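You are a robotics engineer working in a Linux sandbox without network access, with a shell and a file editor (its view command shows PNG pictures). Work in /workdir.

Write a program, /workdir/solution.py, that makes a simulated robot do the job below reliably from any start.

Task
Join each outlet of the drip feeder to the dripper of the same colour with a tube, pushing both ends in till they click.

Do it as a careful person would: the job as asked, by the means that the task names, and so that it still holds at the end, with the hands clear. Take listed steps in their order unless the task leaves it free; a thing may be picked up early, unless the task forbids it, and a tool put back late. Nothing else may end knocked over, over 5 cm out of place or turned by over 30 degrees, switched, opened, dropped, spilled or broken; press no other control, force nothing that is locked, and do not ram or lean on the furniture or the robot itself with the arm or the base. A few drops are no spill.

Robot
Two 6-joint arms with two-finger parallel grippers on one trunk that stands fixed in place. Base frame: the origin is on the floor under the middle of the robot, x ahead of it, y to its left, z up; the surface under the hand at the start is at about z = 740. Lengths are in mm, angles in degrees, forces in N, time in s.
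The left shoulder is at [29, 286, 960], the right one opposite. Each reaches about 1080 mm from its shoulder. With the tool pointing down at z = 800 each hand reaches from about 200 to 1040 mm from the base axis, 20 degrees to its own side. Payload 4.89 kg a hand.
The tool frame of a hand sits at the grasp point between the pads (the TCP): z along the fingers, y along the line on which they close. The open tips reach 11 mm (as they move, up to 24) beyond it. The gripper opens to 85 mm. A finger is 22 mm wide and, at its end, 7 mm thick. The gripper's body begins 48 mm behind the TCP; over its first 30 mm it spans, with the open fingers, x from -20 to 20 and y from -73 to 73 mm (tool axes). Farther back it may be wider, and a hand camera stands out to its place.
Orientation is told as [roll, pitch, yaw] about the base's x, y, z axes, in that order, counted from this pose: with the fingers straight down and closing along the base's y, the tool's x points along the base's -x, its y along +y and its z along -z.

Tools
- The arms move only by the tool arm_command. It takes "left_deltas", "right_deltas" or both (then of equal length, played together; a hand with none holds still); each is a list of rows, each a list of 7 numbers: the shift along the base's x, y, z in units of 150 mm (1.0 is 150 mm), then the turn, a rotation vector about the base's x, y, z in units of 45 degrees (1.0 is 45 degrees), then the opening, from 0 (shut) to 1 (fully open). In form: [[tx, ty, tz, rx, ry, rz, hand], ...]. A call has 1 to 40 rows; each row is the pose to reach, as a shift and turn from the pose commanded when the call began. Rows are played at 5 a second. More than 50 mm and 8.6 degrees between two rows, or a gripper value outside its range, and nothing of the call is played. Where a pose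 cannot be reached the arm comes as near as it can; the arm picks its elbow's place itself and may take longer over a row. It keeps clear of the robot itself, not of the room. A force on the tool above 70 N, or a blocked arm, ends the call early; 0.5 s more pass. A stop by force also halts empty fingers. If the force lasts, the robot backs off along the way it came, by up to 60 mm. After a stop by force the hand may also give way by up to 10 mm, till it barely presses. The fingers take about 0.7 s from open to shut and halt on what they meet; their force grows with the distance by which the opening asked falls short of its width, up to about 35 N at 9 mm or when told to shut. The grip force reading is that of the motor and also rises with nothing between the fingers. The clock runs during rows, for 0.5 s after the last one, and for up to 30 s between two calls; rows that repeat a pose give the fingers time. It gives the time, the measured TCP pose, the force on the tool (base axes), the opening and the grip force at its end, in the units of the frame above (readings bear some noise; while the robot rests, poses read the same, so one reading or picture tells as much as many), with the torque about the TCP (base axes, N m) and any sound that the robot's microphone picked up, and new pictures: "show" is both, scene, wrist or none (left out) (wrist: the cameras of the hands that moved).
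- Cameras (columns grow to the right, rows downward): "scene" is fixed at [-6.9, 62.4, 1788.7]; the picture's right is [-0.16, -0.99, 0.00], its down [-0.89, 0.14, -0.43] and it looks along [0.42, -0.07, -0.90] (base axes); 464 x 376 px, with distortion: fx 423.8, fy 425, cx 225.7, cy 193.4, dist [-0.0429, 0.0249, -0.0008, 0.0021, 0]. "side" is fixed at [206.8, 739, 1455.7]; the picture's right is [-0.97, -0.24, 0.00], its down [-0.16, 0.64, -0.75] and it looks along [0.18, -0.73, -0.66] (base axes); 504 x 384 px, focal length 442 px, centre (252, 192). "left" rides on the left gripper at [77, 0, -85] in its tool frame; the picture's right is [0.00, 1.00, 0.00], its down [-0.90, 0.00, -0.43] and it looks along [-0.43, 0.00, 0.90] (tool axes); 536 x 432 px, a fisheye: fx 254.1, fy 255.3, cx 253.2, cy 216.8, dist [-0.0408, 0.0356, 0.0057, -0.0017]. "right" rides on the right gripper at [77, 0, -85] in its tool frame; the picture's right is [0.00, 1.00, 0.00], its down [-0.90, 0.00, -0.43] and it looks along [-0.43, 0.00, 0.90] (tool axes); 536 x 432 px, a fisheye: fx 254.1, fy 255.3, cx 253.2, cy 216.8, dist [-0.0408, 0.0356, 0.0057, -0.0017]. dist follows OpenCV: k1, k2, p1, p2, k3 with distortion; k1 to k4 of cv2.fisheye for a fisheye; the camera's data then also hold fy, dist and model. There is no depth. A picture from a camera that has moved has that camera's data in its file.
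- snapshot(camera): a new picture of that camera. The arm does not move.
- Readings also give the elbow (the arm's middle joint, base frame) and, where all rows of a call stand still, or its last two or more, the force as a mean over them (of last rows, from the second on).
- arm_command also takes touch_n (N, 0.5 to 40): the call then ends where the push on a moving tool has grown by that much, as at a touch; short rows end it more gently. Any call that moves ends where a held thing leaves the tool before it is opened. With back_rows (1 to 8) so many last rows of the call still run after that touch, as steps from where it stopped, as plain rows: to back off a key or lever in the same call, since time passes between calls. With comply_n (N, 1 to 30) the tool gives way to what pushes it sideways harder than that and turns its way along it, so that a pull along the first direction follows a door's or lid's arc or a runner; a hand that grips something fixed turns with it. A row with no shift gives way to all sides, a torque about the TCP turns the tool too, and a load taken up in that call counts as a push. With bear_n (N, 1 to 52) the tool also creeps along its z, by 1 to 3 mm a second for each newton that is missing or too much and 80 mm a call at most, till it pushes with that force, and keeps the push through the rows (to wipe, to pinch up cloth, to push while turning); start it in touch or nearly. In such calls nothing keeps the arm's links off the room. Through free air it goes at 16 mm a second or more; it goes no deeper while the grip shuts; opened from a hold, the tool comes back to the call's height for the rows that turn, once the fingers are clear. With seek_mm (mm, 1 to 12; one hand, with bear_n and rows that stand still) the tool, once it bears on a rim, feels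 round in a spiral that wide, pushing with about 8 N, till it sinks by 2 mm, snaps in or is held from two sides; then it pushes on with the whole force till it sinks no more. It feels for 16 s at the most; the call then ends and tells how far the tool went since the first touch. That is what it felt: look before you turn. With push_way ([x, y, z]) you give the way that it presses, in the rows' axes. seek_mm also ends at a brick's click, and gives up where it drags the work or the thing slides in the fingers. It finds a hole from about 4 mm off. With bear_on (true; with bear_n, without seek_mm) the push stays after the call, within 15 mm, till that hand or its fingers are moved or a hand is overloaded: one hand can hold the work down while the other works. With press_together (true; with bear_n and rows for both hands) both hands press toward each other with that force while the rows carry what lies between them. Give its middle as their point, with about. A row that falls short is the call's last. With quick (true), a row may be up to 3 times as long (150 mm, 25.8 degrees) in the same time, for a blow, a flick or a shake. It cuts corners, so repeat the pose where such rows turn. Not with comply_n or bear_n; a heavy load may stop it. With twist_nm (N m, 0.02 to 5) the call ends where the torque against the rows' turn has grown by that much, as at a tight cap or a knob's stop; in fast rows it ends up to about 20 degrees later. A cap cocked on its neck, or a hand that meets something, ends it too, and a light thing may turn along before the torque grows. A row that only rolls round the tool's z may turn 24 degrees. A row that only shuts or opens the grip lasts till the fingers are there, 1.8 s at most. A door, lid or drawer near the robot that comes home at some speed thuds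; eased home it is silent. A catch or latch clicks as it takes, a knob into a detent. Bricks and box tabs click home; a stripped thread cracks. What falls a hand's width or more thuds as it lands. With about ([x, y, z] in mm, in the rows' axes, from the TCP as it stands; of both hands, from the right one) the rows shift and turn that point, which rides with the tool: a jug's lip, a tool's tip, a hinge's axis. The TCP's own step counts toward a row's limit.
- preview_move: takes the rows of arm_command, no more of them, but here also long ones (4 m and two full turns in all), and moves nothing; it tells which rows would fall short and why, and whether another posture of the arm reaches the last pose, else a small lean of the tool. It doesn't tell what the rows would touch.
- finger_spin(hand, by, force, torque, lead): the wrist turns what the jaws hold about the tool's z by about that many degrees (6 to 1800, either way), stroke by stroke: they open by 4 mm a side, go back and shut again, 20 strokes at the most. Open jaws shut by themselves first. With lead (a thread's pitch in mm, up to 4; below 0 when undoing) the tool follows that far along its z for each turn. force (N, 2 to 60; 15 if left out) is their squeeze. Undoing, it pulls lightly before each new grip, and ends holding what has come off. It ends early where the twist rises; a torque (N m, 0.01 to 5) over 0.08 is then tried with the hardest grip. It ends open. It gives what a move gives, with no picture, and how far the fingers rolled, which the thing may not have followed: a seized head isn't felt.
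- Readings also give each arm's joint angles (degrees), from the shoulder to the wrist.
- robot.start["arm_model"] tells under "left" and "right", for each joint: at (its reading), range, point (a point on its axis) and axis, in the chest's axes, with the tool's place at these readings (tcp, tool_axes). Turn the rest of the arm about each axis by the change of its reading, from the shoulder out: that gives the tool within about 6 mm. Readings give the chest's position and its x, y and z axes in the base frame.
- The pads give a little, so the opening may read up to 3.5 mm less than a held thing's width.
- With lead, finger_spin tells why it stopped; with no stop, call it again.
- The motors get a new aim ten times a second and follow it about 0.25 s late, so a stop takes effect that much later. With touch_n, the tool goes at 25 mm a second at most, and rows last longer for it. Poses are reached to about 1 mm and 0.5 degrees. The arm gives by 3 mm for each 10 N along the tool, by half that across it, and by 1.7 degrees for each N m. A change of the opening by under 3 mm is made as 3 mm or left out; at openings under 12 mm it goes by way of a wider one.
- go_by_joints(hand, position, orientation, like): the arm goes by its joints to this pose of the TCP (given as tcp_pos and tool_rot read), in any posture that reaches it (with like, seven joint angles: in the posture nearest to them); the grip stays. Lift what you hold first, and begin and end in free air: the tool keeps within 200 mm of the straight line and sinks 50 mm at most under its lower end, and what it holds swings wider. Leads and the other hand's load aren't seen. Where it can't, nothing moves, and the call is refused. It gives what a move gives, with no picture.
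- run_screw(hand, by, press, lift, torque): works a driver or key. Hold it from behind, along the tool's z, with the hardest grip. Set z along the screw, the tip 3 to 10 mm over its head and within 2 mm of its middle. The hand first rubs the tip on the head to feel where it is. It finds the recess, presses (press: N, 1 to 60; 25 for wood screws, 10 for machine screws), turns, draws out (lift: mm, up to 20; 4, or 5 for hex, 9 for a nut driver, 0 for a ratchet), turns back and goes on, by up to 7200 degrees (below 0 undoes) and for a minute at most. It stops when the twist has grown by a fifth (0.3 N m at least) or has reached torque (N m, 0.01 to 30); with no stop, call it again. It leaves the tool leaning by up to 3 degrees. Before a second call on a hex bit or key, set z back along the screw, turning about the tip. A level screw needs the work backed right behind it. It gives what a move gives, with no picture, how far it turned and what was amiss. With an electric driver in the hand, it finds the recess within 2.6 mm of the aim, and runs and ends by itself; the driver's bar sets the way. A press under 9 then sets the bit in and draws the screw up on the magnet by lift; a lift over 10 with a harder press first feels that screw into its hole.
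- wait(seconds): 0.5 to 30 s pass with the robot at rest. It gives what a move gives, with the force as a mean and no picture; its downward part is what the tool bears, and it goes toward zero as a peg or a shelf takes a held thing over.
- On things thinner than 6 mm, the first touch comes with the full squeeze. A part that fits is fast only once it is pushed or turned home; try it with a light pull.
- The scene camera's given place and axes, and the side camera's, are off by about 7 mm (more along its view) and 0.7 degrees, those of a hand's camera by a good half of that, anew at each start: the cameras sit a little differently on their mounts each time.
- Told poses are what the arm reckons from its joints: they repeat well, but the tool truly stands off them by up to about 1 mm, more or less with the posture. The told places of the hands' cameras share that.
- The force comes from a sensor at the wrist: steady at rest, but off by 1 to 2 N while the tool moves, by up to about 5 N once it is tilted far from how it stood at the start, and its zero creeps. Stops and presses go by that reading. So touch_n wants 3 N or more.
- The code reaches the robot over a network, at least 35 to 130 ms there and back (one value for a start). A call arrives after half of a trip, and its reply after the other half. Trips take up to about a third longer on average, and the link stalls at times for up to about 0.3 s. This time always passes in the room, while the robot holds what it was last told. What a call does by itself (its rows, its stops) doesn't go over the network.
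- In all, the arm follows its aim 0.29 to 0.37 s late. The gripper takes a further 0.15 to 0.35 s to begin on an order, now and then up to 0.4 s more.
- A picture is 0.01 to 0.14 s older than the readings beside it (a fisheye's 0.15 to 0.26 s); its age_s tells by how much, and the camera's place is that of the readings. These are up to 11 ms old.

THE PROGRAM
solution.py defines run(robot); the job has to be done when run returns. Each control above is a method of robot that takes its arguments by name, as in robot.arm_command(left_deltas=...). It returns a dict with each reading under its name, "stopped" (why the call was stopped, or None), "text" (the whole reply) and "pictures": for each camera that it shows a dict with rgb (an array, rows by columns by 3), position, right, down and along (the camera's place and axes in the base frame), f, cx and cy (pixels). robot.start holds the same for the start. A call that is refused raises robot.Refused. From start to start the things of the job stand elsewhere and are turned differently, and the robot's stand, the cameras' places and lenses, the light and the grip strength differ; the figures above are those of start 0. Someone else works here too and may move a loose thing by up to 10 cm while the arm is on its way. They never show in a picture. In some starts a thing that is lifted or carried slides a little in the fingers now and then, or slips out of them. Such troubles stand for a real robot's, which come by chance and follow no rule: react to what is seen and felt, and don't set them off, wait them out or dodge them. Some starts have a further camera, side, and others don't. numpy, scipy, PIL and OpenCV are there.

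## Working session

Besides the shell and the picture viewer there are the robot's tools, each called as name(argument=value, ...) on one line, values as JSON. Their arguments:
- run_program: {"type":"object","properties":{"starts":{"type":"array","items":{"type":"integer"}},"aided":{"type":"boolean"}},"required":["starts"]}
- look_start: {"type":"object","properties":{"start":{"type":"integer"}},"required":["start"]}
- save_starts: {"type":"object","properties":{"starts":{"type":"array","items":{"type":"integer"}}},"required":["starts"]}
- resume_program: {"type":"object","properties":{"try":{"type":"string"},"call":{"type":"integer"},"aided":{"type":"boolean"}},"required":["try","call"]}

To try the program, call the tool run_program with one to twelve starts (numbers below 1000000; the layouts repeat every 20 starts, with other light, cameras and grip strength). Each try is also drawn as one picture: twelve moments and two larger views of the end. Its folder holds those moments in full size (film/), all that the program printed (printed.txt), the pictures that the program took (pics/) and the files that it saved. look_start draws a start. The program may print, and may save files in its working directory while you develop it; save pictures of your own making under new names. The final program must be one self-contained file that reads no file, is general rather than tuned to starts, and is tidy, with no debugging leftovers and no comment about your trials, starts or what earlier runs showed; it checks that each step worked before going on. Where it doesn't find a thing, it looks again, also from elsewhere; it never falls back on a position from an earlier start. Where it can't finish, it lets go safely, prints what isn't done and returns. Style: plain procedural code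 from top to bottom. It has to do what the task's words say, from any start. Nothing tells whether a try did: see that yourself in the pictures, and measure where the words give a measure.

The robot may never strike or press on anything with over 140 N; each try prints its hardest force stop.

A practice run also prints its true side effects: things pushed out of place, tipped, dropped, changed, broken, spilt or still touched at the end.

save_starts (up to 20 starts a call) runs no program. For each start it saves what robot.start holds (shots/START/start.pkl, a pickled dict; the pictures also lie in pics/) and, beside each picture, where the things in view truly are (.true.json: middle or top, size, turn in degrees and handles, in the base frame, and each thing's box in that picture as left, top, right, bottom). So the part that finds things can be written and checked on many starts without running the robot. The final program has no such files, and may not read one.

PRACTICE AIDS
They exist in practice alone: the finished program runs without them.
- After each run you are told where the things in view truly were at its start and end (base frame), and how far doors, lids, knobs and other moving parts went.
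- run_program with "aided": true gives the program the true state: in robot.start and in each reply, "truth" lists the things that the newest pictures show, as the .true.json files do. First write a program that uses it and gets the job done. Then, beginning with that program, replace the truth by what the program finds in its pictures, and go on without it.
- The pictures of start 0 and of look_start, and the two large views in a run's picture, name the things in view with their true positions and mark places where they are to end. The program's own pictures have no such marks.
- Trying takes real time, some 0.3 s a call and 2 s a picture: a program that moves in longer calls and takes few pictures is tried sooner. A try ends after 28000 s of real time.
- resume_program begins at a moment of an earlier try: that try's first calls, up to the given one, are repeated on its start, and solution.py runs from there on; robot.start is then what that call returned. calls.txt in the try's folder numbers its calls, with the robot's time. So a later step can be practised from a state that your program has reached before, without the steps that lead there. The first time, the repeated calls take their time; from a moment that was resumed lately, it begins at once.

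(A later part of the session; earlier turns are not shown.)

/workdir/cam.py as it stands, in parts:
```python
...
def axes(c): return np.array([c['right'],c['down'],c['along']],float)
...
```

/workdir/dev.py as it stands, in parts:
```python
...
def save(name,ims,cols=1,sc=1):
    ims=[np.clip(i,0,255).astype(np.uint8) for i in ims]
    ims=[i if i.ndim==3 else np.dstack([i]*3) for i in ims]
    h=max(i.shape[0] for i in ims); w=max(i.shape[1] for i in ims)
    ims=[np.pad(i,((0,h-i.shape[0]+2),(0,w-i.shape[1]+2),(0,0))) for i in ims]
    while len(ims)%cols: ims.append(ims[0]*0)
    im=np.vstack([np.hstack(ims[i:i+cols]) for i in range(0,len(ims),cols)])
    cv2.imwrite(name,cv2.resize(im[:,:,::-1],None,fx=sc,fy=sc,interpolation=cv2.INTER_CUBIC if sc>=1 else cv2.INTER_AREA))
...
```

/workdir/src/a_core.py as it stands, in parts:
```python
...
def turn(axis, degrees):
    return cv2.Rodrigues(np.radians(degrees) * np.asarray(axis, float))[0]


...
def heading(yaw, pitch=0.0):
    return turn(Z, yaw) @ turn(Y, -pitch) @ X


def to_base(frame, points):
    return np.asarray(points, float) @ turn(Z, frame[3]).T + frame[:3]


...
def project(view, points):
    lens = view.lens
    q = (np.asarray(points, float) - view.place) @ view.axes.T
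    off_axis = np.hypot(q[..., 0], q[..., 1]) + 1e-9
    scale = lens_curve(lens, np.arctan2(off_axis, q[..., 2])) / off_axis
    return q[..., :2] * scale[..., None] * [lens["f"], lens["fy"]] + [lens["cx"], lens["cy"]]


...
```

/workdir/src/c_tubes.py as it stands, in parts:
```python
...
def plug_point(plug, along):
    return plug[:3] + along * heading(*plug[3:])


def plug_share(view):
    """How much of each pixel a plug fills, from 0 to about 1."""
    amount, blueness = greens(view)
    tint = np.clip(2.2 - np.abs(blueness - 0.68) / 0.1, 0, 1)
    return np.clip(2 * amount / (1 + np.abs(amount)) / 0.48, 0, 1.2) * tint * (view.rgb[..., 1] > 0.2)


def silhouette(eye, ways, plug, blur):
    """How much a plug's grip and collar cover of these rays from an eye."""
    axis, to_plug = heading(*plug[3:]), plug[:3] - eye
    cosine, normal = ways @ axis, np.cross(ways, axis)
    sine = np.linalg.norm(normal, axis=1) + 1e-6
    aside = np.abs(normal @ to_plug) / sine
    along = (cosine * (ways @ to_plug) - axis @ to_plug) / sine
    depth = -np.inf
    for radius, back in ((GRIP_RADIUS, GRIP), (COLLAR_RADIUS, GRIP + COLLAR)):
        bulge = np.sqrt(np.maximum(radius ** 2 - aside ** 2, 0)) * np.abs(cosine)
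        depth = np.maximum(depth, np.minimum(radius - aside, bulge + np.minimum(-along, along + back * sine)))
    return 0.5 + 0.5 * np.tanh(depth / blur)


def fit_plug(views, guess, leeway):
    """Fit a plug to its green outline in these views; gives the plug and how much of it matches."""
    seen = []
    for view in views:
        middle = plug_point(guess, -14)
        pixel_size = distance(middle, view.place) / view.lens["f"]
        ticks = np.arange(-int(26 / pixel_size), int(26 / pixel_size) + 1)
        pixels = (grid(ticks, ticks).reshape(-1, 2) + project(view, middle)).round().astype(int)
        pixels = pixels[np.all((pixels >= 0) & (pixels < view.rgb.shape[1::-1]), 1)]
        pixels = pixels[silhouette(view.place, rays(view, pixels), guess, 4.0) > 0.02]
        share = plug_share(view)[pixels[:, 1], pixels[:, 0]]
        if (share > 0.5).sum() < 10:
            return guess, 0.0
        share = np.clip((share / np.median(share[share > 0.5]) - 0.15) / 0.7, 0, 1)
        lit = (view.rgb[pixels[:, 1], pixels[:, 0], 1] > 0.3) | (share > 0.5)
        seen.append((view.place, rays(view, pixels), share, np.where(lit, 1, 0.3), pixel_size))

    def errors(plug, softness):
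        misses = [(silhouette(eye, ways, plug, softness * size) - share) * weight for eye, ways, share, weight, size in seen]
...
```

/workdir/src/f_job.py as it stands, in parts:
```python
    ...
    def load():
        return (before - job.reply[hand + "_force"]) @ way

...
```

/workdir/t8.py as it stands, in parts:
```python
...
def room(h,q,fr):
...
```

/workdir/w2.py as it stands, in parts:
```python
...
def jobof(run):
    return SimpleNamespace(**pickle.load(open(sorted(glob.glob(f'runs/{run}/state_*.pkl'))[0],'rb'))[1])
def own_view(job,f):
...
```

View /workdir/v/a.png

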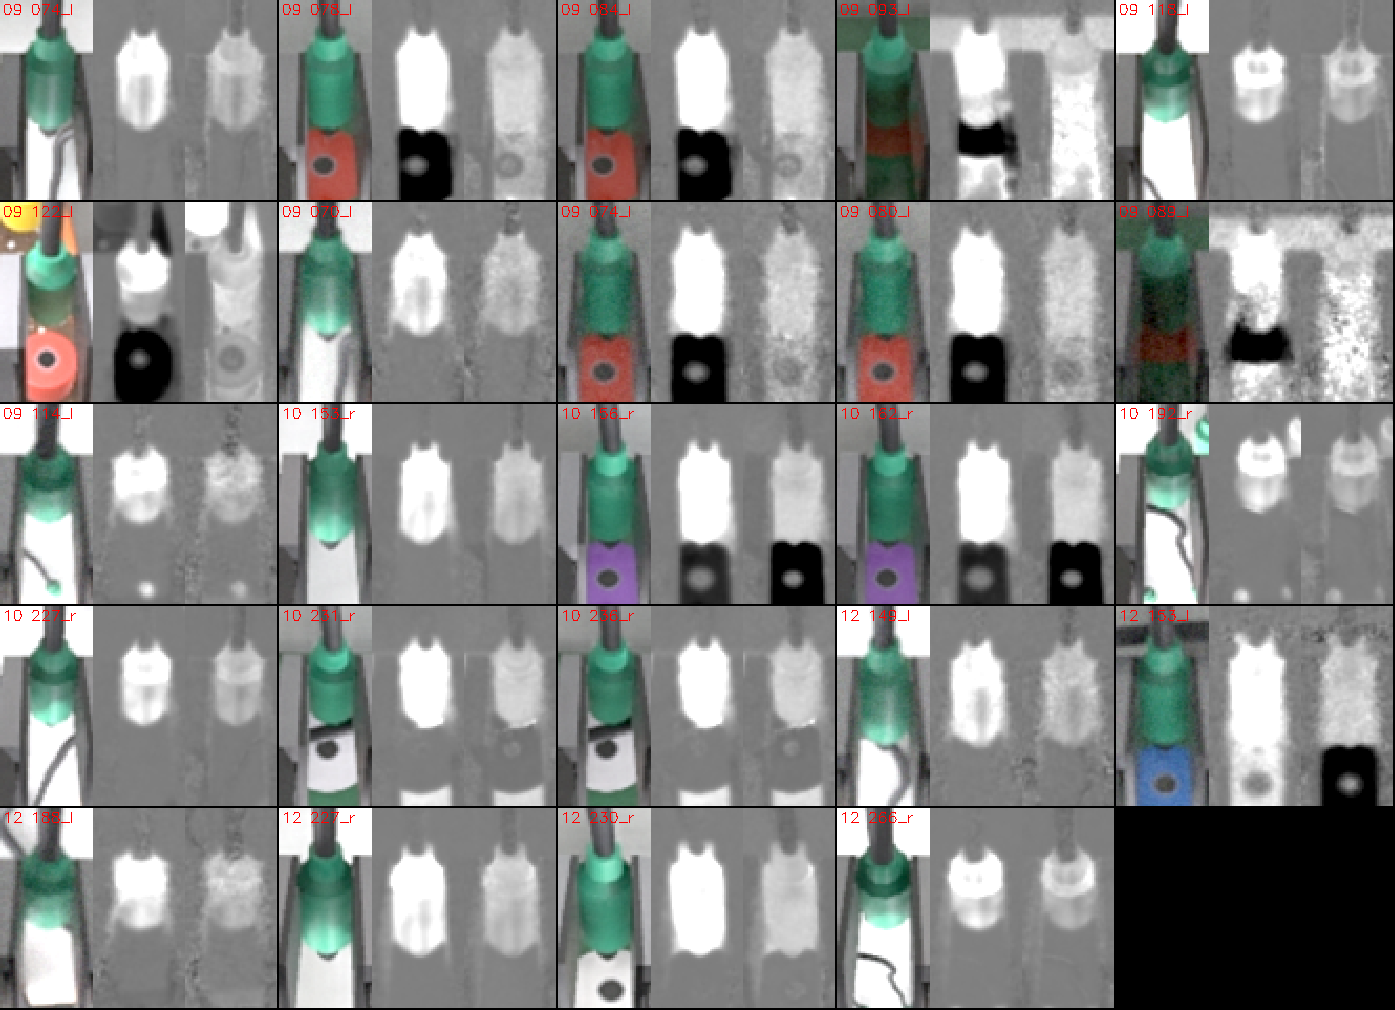

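```bash
cd /workdir && cat runs/009_start0/pics/074_left.json | head -c 700; echo; python3 - <<'E'
p='src/c_tubes.py'; s=open(p).read()
s=s.replace('''def silhouette(''','''def held_share(view):
    """The same for a plug between the fingers, which mirrors its surroundings and so looks paler."""
    red, green, blue = cv2.split(cv2.GaussianBlur(view.rgb, (0, 0), 0.6))
    return np.clip(np.minimum((green - red) / (green + red + 0.05) / 0.18, (green - blue) / (green + blue + 0.05) / 0.05), 0, 1)


def silhouette(''')
s=s.replace("def fit_plug(views, guess, leeway):","def fit_plug(views, guess, leeway, share_of=plug_share):").replace("share = plug_share(view)[pixels[:, 1], pixels[:, 0]]","share = share_of(view)[pixels[:, 1], pixels[:, 0]]")
open(p,'w').write(s)
E
cat > w3.py <<'E'
from w2 import *
import re,os
for run in ('009_start0','009_start2','010_start0','011_start0','012_start2'):
    log=open(f'runs/{run}/printed.txt').read()
    grips=[(float(t),np.array(h.split(),float)) for t,h in re.findall(r'(\d+)   grip .*?held \[(.*?)\]',log)]
    job=jobof(run); print(run)
    for f in sorted(glob.glob(f'runs/{run}/pics/*_left.png')+glob.glob(f'runs/{run}/pics/*_right.png')):
        t=json.load(open(f[:-4]+'.json'))['time_s']
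        if not any(abs(float(x)-t)<1.0 for x in re.findall(r'(\d+)   seen held',log)): continue
        h=[g for tt,g in grips if tt<t][-1]
        o=own_view(job,f)
        p,m=fit_plug([o],h,[2,4,2,3,4],held_share)
        a=heading(*h[3:]); ov=np.cross(a,-Y)
        d=plug_point(p,12)-plug_point(h,12)
        print(f'  {t:4.0f} lean {h[4]:.0f} tilt {np.degrees(np.arccos(-o.T[2,2])):3.0f} tip along {d@a:5.1f} side {d[1]:5.1f} over {d@ov:5.1f}  yaw {p[3]-180:5.1f} pitch {p[4]-h[4]:5.1f} match {m:.2f}')
E
python3 w3.py
```

```text
{"position": [471.1, -36.1, 873.4], "right": [-0.9843, -0.0169, -0.176], "down": [-0.1275, 0.7575, 0.6403], "along": [0.1225, 0.6527, -0.7476], "f": 254.1, "cx": 253.2, "cy": 216.8, "fy": 255.3, "dist": [-0.0408, 0.0356, 0.0057, -0.0017], "model": "fisheye", "age_s": 0.175}
009_start0Traceback (most recent call last):
  File "/workdir/w3.py", line 8, in <module>
    t=json.load(open(f[:-4]+'.json'))['time_s']
      ~~~~~~~~~~~~~~~~~~~~~~~~~~~~~~~^^^^^^^^^^
KeyError: 'time_s'
```

```bash
cd /workdir && cat >> w2.py <<'E'
def timed(run):
    import re
    ts=[float(t) for t in re.findall(r'([\d.]+) s snapshot',open(f'runs/{run}/calls.txt').read())]
    fs=[f for f in sorted(glob.glob(f'runs/{run}/pics/*.png')) if '/000_' not in f]
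    n=min(len(ts),len(fs))
    return [(t,f) for t,f in zip(ts[-n:],fs[-n:]) if 'scene' not in f and 'side' not in f]
E
python3 - <<'E'
s=open('/workdir/w3.py').read()
a=s.index('    for f in sorted'); b=s.index('        if not any')
s=s[:a]+'    for t,f in timed(run):\n'+s[b:]
open('/workdir/w3.py','w').write(s)
E
python3 w3.py
```

```text
009_start0
    86 lean 15 tilt  18 tip along  -1.5 side   0.8 over  -0.2  yaw  -1.3 pitch   5.7 match 0.92
    92 lean 15 tilt  15 tip along  -3.7 side   1.5 over  -5.0  yaw  -2.3 pitch   0.5 match 0.89
   100 lean 15 tilt  15 tip along  -3.8 side   1.9 over  -5.7  yaw  -2.9 pitch  -0.3 match 0.88
   108 lean 15 tilt  15 tip along  -9.7 side   2.1 over  -8.0  yaw  -4.3 pitch  -5.9 match 0.59
   136 lean 28 tilt  28 tip along  -1.0 side   0.8 over   0.8  yaw  -1.3 pitch   4.7 match 0.91
   143 lean 28 tilt  62 tip along  -0.7 side   0.7 over   2.4  yaw  -1.4 pitch   5.5 match 0.78
009_start2
    81 lean 15 tilt  18 tip along  -3.0 side   0.0 over  -0.8  yaw  -0.0 pitch   7.0 match 0.89
    86 lean 15 tilt  15 tip along  -3.5 side   0.3 over  -4.7  yaw  -0.7 pitch  -0.8 match 0.88
    94 lean 15 tilt  15 tip along  -3.4 side   0.4 over  -4.5  yaw  -0.9 pitch  -0.6 match 0.87
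   102 lean 15 tilt  15 tip along -12.3 side   0.2 over  -9.7  yaw  -0.5 pitch  -9.3 match 0.55
   131 lean 32 tilt  32 tip along  -2.8 side   0.1 over   0.6  yaw  -0.1 pitch   4.9 match 0.87
   138 lean 32 tilt  58 tip along  -1.7 side  -0.8 over   3.3  yaw   1.5 pitch   6.5 match 0.86
010_start0
   179 lean 15 tilt  15 tip along  -1.7 side   1.6 over  -1.7  yaw  -1.2 pitch   3.0 match 0.89
   185 lean 15 tilt  15 tip along  -4.9 side   2.7 over  -7.0  yaw  -3.4 pitch  -2.1 match 0.85
   192 lean 15 tilt  15 tip along  -4.4 side   2.8 over  -6.7  yaw  -3.4 pitch  -2.4 match 0.86
   228 lean 32 tilt  32 tip along  -2.0 side   0.9 over   2.3  yaw   0.5 pitch   2.0 match 0.69
   235 lean 32 tilt  58 tip along  -0.5 side   1.7 over   4.8  yaw  -1.8 pitch   4.2 match 0.87
   274 lean 25 tilt  27 tip along  -0.8 side   1.2 over  -0.1  yaw  -0.7 pitch   3.5 match 0.91
   280 lean 25 tilt  25 tip along  -3.7 side   2.7 over  -3.5  yaw  -3.4 pitch  -0.3 match 0.83
   288 lean 25 tilt  25 tip along  -3.7 side   2.8 over  -3.7  yaw  -3.6 pitch  -0.7 match 0.83
011_start0
   178 lean 15 tilt  15 tip along  -2.2 side   1.7 over  -1.7  yaw  -1.3 pitch   3.7 match 0.88
   184 lean 15 tilt  15 tip along  -4.0 side   2.6 over  -4.1  yaw  -3.2 pitch   1.1 match 0.87
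   228 lean 32 tilt  32 tip along  -0.3 side   1.6 over  -1.0  yaw  -1.6 pitch   3.9 match 0.87
   236 lean 32 tilt  58 tip along   0.3 side   1.8 over   0.1  yaw  -1.8 pitch   3.5 match 0.89
012_start2
   175 lean 15 tilt  15 tip along  -2.5 side   0.4 over  -0.8  yaw  -0.7 pitch   5.1 match 0.89
   180 lean 15 tilt  15 tip along  -6.0 side   0.6 over  -8.3  yaw  -1.1 pitch  -5.1 match 0.81
   222 lean 32 tilt  32 tip along  -2.9 side   0.8 over  -1.1  yaw  -1.7 pitch   2.9 match 0.84
   229 lean 32 tilt  58 tip along  -3.4 side   0.2 over   0.2  yaw  -0.8 pitch   3.9 match 0.80
   270 lean 15 tilt  15 tip along  -0.8 side  -0.5 over  -0.9  yaw   0.7 pitch   3.0 match 0.90
   275 lean 15 tilt  15 tip along  -1.7 side  -0.0 over  -2.4  yaw  -0.5 pitch   0.5 match 0.90
   321 lean 32 tilt  32 tip along  -0.1 side  -0.3 over   1.2  yaw   0.1 pitch   2.9 match 0.87
   330 lean 32 tilt  58 tip along  -0.2 side  -0.4 over   2.1  yaw  -0.2 pitch   3.1 match 0.85
```

```bash
cd /workdir && cat > w4.py <<'E'
from w2 import *
import re,os
def outline(o,p,K,org):
    a=heading(*p[3:]); s=heading(p[3]+90); u=np.cross(a,s); an=np.linspace(0,2*np.pi,30)[:,None]
    return [((project(o,plug_point(p,al)+r*(np.cos(an)*s+np.sin(an)*u))-org+0.5)*K).astype(np.int32) for al,r in ((0,6.5),(-22,6.5),(-30,3.75),(12,2.5))]
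ims=[]
for run in ('009_start0','009_start2','010_start0','011_start0','012_start2'):
    log=open(f'runs/{run}/printed.txt').read()
    grips=[(float(t),np.array(h.split(),float)) for t,h in re.findall(r'(\d+)   grip .*?held \[(.*?)\]',log)]
    job=jobof(run)
    for t,f in timed(run):
        if not any(abs(float(x)-t)<1.0 for x in re.findall(r'(\d+)   socket',log)): continue
        h=[g for tt,g in grips if tt<t][-1]
        o=own_view(job,f)
        if -o.T[2,2]>0.7 and len(ims)>8: continue
        u,v=project(o,[-2,0,24]).astype(int); K=5; org=np.array([u-20,v-36])
        im=255*np.clip(o.rgb[v-36:v+54,u-20:u+20],0,1)**.7
        im=cv2.resize(im,None,fx=K,fy=K,interpolation=cv2.INTER_CUBIC).clip(0,255).astype(np.uint8).copy()
        cv2.polylines(im,outline(o,h,K,org),False,(255,255,0),1)
        cv2.putText(im,run[1:3]+' %d'%t,(2,14),0,.5,(255,0,0),1); ims.append(im)
save('v/a.png',ims,6)
E
python3 w4.py
```

```text
(no output)
```

View /workdir/v/a.png

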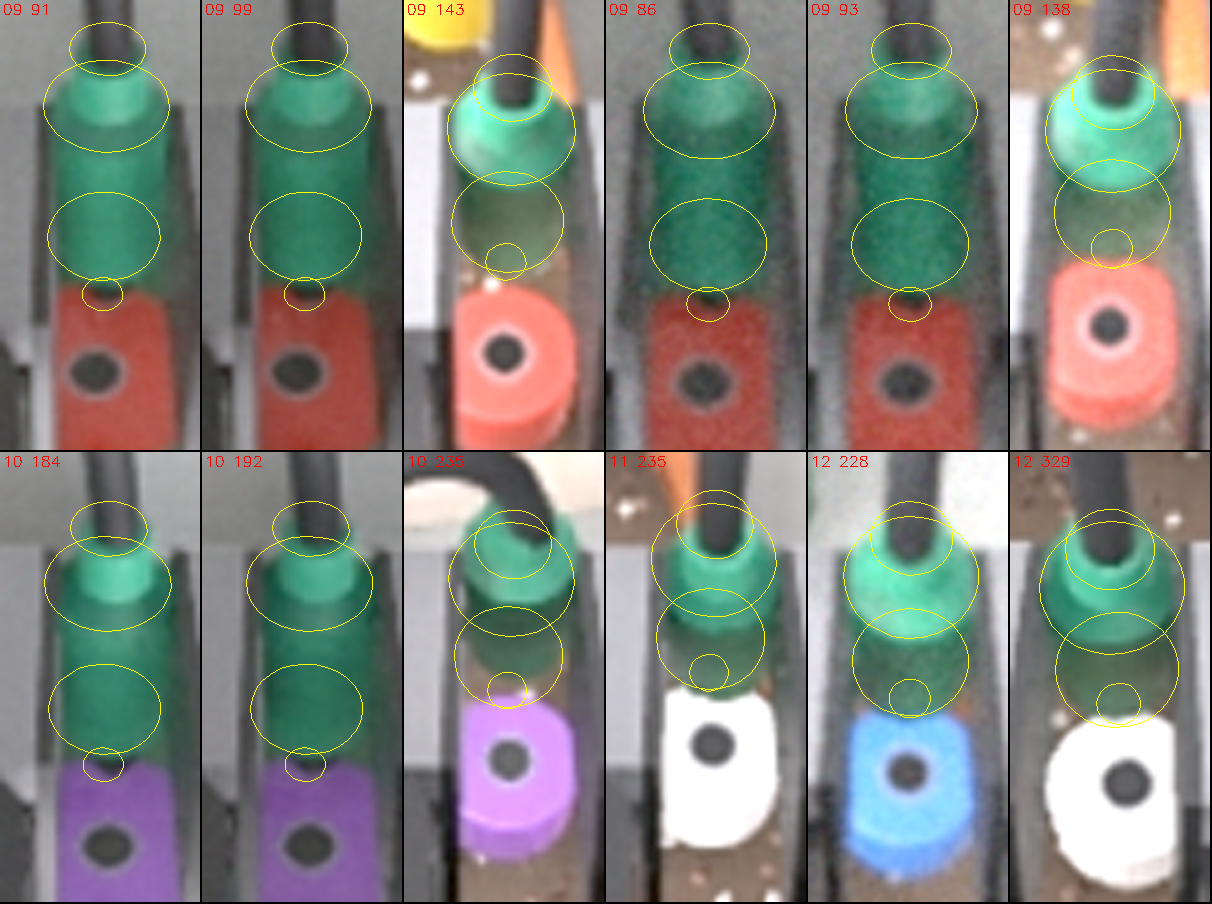

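```bash
cd /workdir && cat > w3.py <<'E'
from w2 import *
import re,os,sys
def lax(k1,k2):
    def f(view):
        red, green, blue = cv2.split(cv2.GaussianBlur(view.rgb, (0, 0), 0.6))
        return np.clip(np.minimum((green - red) / (green + red + 0.05) / k1, (green - blue) / (green + blue + 0.05) / k2), 0, 1)
    return f
for run in ('009_start0','009_start2','010_start0','011_start0','012_start2'):
    log=open(f'runs/{run}/printed.txt').read()
    grips=[(float(t),np.array(h.split(),float)) for t,h in re.findall(r'(\d+)   grip .*?held \[(.*?)\]',log)]
    job=jobof(run); print(run)
    for t,f in timed(run):
        if not any(abs(float(x)-t)<1.0 for x in re.findall(r'(\d+)   seen held',log)): continue
        h=[g for tt,g in grips if tt<t][-1]
        o=own_view(job,f)
        A=turn(Z,h[3])@turn(Y,-h[4]); o.place=(o.place-h[:3])@A; o.axes=o.axes@A
        s=f'  {t:4.0f} lean {h[4]:.0f} tilt {np.degrees(np.arccos(-o.T[2,2])):3.0f}'
        for sh in (plug_share,lax(.18,.05),lax(.12,.04)):
            p,m=fit_plug([o],np.zeros(5),[0.02,3,3,0.05,3],sh); d=plug_point(p,12)
            s+=f' | side {d[1]:4.1f} mid {plug_point(p,-11)[2]:4.1f} tip {d[2]:4.1f} pitch {p[4]:4.1f} m {m:.2f}'
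        print(s)
E
python3 w3.py
```

```text
009_start0
    86 lean 15 tilt  18 | side -0.2 mid -1.5 tip  1.8 pitch  8.3 m 0.87 | side -0.3 mid -1.4 tip  0.3 pitch  4.2 m 0.91 | side -0.3 mid -1.5 tip -0.7 pitch  2.0 m 0.89
    92 lean 15 tilt  15 | side -0.5 mid -0.9 tip  1.2 pitch  5.3 m 0.89 | side -0.6 mid -2.3 tip -3.6 pitch -3.3 m 0.85 | side -0.6 mid -2.3 tip -4.2 pitch -4.8 m 0.83
   100 lean 15 tilt  15 | side -0.3 mid -1.6 tip  0.3 pitch  4.6 m 0.86 | side -0.6 mid -2.5 tip -4.0 pitch -3.8 m 0.84 | side -0.6 mid -2.3 tip -4.2 pitch -4.7 m 0.82
   108 lean 15 tilt  15 | side -0.1 mid -0.7 tip  1.7 pitch  5.8 m 0.42 | side -0.7 mid  1.1 tip -1.6 pitch -6.7 m 0.56 | side -1.0 mid  0.9 tip -1.7 pitch -6.5 m 0.55
   136 lean 28 tilt  28 | side -0.7 mid -0.9 tip  1.9 pitch  7.0 m 0.73 | side -0.4 mid -0.6 tip  1.0 pitch  4.1 m 0.90 | side -0.4 mid -0.8 tip  0.4 pitch  2.8 m 0.89
   143 lean 28 tilt  62 | side  0.1 mid  3.7 tip 12.6 pitch 22.8 m 0.65 | side -0.1 mid  0.5 tip  2.7 pitch  5.3 m 0.78 | side -0.2 mid  0.2 tip  1.8 pitch  3.9 m 0.85
009_start2
    81 lean 15 tilt  18 | side -0.1 mid -1.1 tip  1.6 pitch  6.7 m 0.87 | side -0.0 mid -1.2 tip  0.4 pitch  4.0 m 0.87 | side -0.0 mid -1.3 tip -0.4 pitch  2.2 m 0.84
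    86 lean 15 tilt  15 | side  0.1 mid -0.9 tip  0.1 pitch  2.5 m 0.85 | side -0.0 mid -1.5 tip -3.3 pitch -4.3 m 0.86 | side -0.0 mid -1.5 tip -4.0 pitch -6.3 m 0.84
    94 lean 15 tilt  15 | side  0.1 mid -1.0 tip  0.2 pitch  3.0 m 0.86 | side -0.0 mid -1.6 tip -3.3 pitch -4.3 m 0.86 | side  0.0 mid -1.6 tip -3.9 pitch -5.7 m 0.83
   102 lean 15 tilt  15 | side  0.1 mid  2.0 tip  3.9 pitch  4.8 m 0.35 | side -0.2 mid  2.0 tip -0.9 pitch -7.1 m 0.53 | side -0.2 mid  1.8 tip -1.4 pitch -8.1 m 0.52
   131 lean 32 tilt  32 | side -0.0 mid -0.1 tip  1.9 pitch  5.0 m 0.81 | side -0.1 mid -0.3 tip  1.1 pitch  3.3 m 0.85 | side -0.1 mid -0.3 tip  0.5 pitch  2.2 m 0.82
   138 lean 32 tilt  58 | side  0.1 mid  3.8 tip 11.7 pitch 20.0 m 0.76 | side  0.2 mid  1.3 tip  3.6 pitch  5.6 m 0.85 | side  0.1 mid  1.1 tip  2.6 pitch  3.7 m 0.86
010_start0
   179 lean 15 tilt  15 | side -1.1 mid -1.4 tip  0.3 pitch  4.2 m 0.85 | side -1.1 mid -1.5 tip -1.0 pitch  1.4 m 0.88 | side -1.0 mid -1.5 tip -1.6 pitch -0.0 m 0.86
   185 lean 15 tilt  15 | side -1.1 mid -1.5 tip -1.1 pitch  0.9 m 0.88 | side -1.2 mid -2.2 tip -4.0 pitch -4.5 m 0.82 | side -1.1 mid -2.3 tip -4.5 pitch -5.6 m 0.80
   192 lean 15 tilt  15 | side -1.1 mid -1.3 tip -0.7 pitch  1.7 m 0.84 | side -1.3 mid -2.3 tip -4.1 pitch -4.5 m 0.83 | side -1.3 mid -2.3 tip -4.5 pitch -5.5 m 0.81
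   228 lean 32 tilt  32 | side -1.2 mid  2.4 tip  3.5 pitch  2.9 m 0.61 | side -1.2 mid  2.3 tip  2.7 pitch  0.8 m 0.69 | side -1.1 mid  2.3 tip  2.1 pitch -0.6 m 0.68
   235 lean 32 tilt  58 | side -1.0 mid  4.0 tip  8.5 pitch 11.1 m 0.57 | side -1.0 mid  3.3 tip  5.0 pitch  4.2 m 0.86 | side -1.1 mid  3.3 tip  4.5 pitch  2.9 m 0.85
   274 lean 25 tilt  27 | side -0.9 mid -1.0 tip  0.8 pitch  4.6 m 0.84 | side -1.0 mid -1.1 tip  0.1 pitch  2.9 m 0.90 | side -1.0 mid -1.1 tip -0.5 pitch  1.6 m 0.88
   280 lean 25 tilt  25 | side -1.2 mid -0.9 tip  0.1 pitch  2.3 m 0.86 | side -1.2 mid -1.3 tip -2.1 pitch -2.0 m 0.80 | side -1.2 mid -1.2 tip -2.3 pitch -2.7 m 0.76
   288 lean 25 tilt  25 | side -1.2 mid -0.7 tip  0.3 pitch  2.5 m 0.85 | side -1.3 mid -1.3 tip -2.2 pitch -2.3 m 0.80 | side -1.4 mid -1.3 tip -2.7 pitch -3.4 m 0.76
011_start0
   178 lean 15 tilt  15 | side -1.1 mid -1.3 tip  0.6 pitch  4.7 m 0.80 | side -1.1 mid -1.5 tip -0.7 pitch  1.9 m 0.88 | side -1.1 mid -1.4 tip -1.4 pitch  0.2 m 0.85
   184 lean 15 tilt  15 | side -1.1 mid -1.0 tip -0.1 pitch  2.3 m 0.86 | side -1.2 mid -1.4 tip -2.2 pitch -1.9 m 0.84 | side -1.0 mid -1.4 tip -2.7 pitch -3.1 m 0.81
   228 lean 32 tilt  32 | side -1.1 mid -2.6 tip -0.2 pitch  5.8 m 0.76 | side -1.0 mid -2.5 tip -0.9 pitch  3.9 m 0.87 | side -1.0 mid -2.5 tip -1.5 pitch  2.5 m 0.85
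   236 lean 32 tilt  58 | side -1.3 mid  0.8 tip  7.9 pitch 17.8 m 0.75 | side -1.2 mid -1.4 tip  0.1 pitch  3.7 m 0.88 | side -1.1 mid -1.5 tip -0.6 pitch  2.3 m 0.88
012_start2
   175 lean 15 tilt  15 | side  0.1 mid -1.0 tip  1.3 pitch  5.7 m 0.86 | side -0.1 mid -1.0 tip  0.1 pitch  2.7 m 0.89 | side -0.0 mid -1.0 tip -0.5 pitch  1.1 m 0.86
   180 lean 15 tilt  15 | side -0.2 mid -1.0 tip -2.0 pitch -2.3 m 0.83 | side -0.1 mid -1.4 tip -4.8 pitch -8.5 m 0.79 | side -0.0 mid -1.2 tip -4.6 pitch -8.4 m 0.77
   222 lean 32 tilt  32 | side -0.1 mid -0.9 tip  0.5 pitch  3.6 m 0.81 | side -0.1 mid -1.1 tip -0.6 pitch  1.2 m 0.82 | side -0.2 mid -1.1 tip -1.1 pitch -0.1 m 0.79
   229 lean 32 tilt  58 | side  0.2 mid  1.8 tip  6.6 pitch 11.9 m 0.75 | side  0.1 mid  0.1 tip  0.8 pitch  1.9 m 0.78 | side  0.1 mid  0.1 tip  0.5 pitch  0.9 m 0.75
   270 lean 15 tilt  15 | side  0.0 mid -1.7 tip  0.8 pitch  6.3 m 0.80 | side  0.3 mid -1.5 tip -0.8 pitch  1.9 m 0.90 | side  0.3 mid -1.5 tip -1.4 pitch  0.3 m 0.87
   275 lean 15 tilt  15 | side  0.1 mid -1.0 tip  0.6 pitch  3.8 m 0.87 | side  0.3 mid -1.4 tip -1.9 pitch -1.3 m 0.89 | side  0.4 mid -1.4 tip -2.6 pitch -3.1 m 0.87
   321 lean 32 tilt  32 | side  0.1 mid  0.2 tip  1.8 pitch  4.0 m 0.66 | side  0.2 mid  0.1 tip  1.2 pitch  2.8 m 0.87 | side  0.3 mid  0.0 tip  0.6 pitch  1.3 m 0.86
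   330 lean 32 tilt  58 | side  0.5 mid  2.5 tip  8.5 pitch 15.3 m 0.68 | side  0.5 mid  1.0 tip  2.1 pitch  2.9 m 0.85 | side  0.5 mid  0.9 tip  1.5 pitch  1.7 m 0.87
```

```bash
cd /workdir && cat > w5.py <<'E'
from w2 import *
import re,os,sys,dev
def silh(eye, ways, plug, blur, parts):
    axis, to_plug = heading(*plug[3:]), plug[:3] - eye
    cosine, normal = ways @ axis, np.cross(ways, axis)
    sine = np.linalg.norm(normal, axis=1) + 1e-6
    aside = np.abs(normal @ to_plug) / sine
    along = (cosine * (ways @ to_plug) - axis @ to_plug) / sine
    depth = -np.inf
    for radius, front, back in parts:
        bulge = np.sqrt(np.maximum(radius ** 2 - aside ** 2, 0)) * np.abs(cosine)
        depth = np.maximum(depth, np.minimum(radius - aside, bulge + np.minimum(front*sine-along, along + back * sine)))
    return 0.5 + 0.5 * np.tanh(depth / blur)
cases=[];held=[]
for run in ('009_start0','009_start2','010_start0','011_start0','012_start2'):
    log=open(f'runs/{run}/printed.txt').read(); job=jobof(run); T=timed(run)
    for t,p in re.findall(r'(\d+)   fit \[(.*?)\]',log):
        p=np.array(p.split(','),float); fs=[f for tt,f in T if tt<float(t)+.6][-2:]
        vs=[own_view(job,f).full for f in fs]
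        g=np.r_[to_base(job.room,[p[0],p[1],6]),p[3]+job.room[3],0]
        cases.append((vs,g))
    grips=[(float(t),np.array(h.split(),float)) for t,h in re.findall(r'(\d+)   grip .*?held \[(.*?)\]',log)]
    for t,f in T:
        if not any(abs(float(x)-t)<1.0 for x in re.findall(r'(\d+)   socket',log)): continue
        h=[g for tt,g in grips if tt<t][-1]; o=own_view(job,f)
        A=turn(Z,h[3])@turn(Y,-h[4]); o.place=(o.place-h[:3])@A; o.axes=o.axes@A; held.append(o)
for parts in ([(6.5,0,22),(3.75,0,30)],[(6.5,0,22),(3.75,0,26)],[(6.2,0,22),(3.75,0,26)],[(6.2,0,21),(3.9,0,26)],[(6.0,0,22),(3.75,0,27)],[(6.2,-1,22),(3.75,0,26)]):
    dev.silhouette=lambda e,w,p,b: silh(e,w,p,b,parts)
    R=[]
    for vs,g in cases:
        p,m=fit_plug(vs,g,[6,6,6,15,15]); R.append([p[2]-755.5,p[4],(p[:3]-g[:3])@heading(g[3]),m])
    R=np.array(R); print(parts,'z,pitch,along,m',R.mean(0).round(2),R.std(0).round(2))
    for name,sh,sel in (('outlet',plug_share,1),('dripper',held_share,0)):
        H=[]
        for o in held:
            if (-o.T[2,2]>0.7)!=sel: continue
            p,m=fit_plug([o],np.zeros(5),[0.02,3,3,0.05,3],sh); H.append([plug_point(p,12)[2],p[4],m])
        H=np.array(H); print('    ',name,'tip',H[:,0].round(1),'pitch %.1f+-%.1f m %.2f'%(H[:,1].mean(),H[:,1].std(),H[:,2].mean()))
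E
python3 w5.py
```

```text
[(6.5, 0, 22), (3.75, 0, 30)] z,pitch,along,m [-1.12 -5.31 -0.03  0.9 ] [0.61 1.14 0.12 0.02]
     outlet tip [ 1.2  0.3  0.1  0.2 -1.1 -0.7  0.1  0.3 -0.1 -2.   0.6] pitch 2.4+-1.9 m 0.86
     dripper tip [2.7 3.6 5.  0.1 0.8 2.1] pitch 3.9+-1.3 m 0.83
[(6.5, 0, 22), (3.75, 0, 26)] z,pitch,along,m [ 1.26  4.32 -1.48  0.88] [0.62 1.97 0.16 0.02]
     outlet tip [ 0.  -0.3 -0.6 -0.9 -2.2 -1.8 -0.4 -0.2 -1.4 -2.7 -0.5] pitch -1.5+-2.1 m 0.88
     dripper tip [ 2.4  3.4  4.8 -0.1  0.5  2. ] pitch 3.2+-1.3 m 0.85
[(6.2, 0, 22), (3.75, 0, 26)] z,pitch,along,m [ 1.95  5.73 -1.71  0.87] [0.75 2.06 0.27 0.02]
     outlet tip [-0.9 -1.2 -1.2 -1.4 -3.  -2.5 -1.3 -1.1 -2.1 -3.4 -1.4] pitch -3.1+-1.9 m 0.89
     dripper tip [ 1.4  2.5  3.9 -0.9 -0.2  1.1] pitch 1.0+-1.3 m 0.83
[(6.2, 0, 21), (3.9, 0, 26)] z,pitch,along,m [ 2.08  5.73 -1.98  0.87] [0.72 1.98 0.29 0.02]
     outlet tip [-1.1 -1.3 -1.4 -1.5 -3.1 -2.7 -1.6 -1.4 -2.4 -3.2 -1.6] pitch -4.2+-1.8 m 0.89
     dripper tip [ 1.1  2.3  3.6 -1.3 -0.6  0.8] pitch -0.4+-1.4 m 0.83
[(6.0, 0, 22), (3.75, 0, 27)] z,pitch,along,m [ 1.85  4.5  -1.42  0.87] [0.83 1.84 0.34 0.02]
     outlet tip [-1.1 -1.4 -1.3 -1.3 -3.2 -2.9 -1.8 -1.5 -2.2 -3.3 -1.6] pitch -3.1+-1.7 m 0.88
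     dripper tip [ 1.1  2.   3.4 -1.5 -0.7  0.6] pitch -0.2+-1.3 m 0.81
[(6.2, -1, 22), (3.75, 0, 26)] z,pitch,along,m [ 2.8   8.08 -1.46  0.85] [1.   1.37 0.38 0.02]
     outlet tip [-2.1 -2.3 -2.3 -2.3 -4.  -3.5 -2.2 -2.  -3.1 -4.3 -2.4] pitch -4.7+-1.7 m 0.89
     dripper tip [ 0.6  1.9  3.3 -1.5 -1.   0.6] pitch -0.1+-1.3 m 0.83
```

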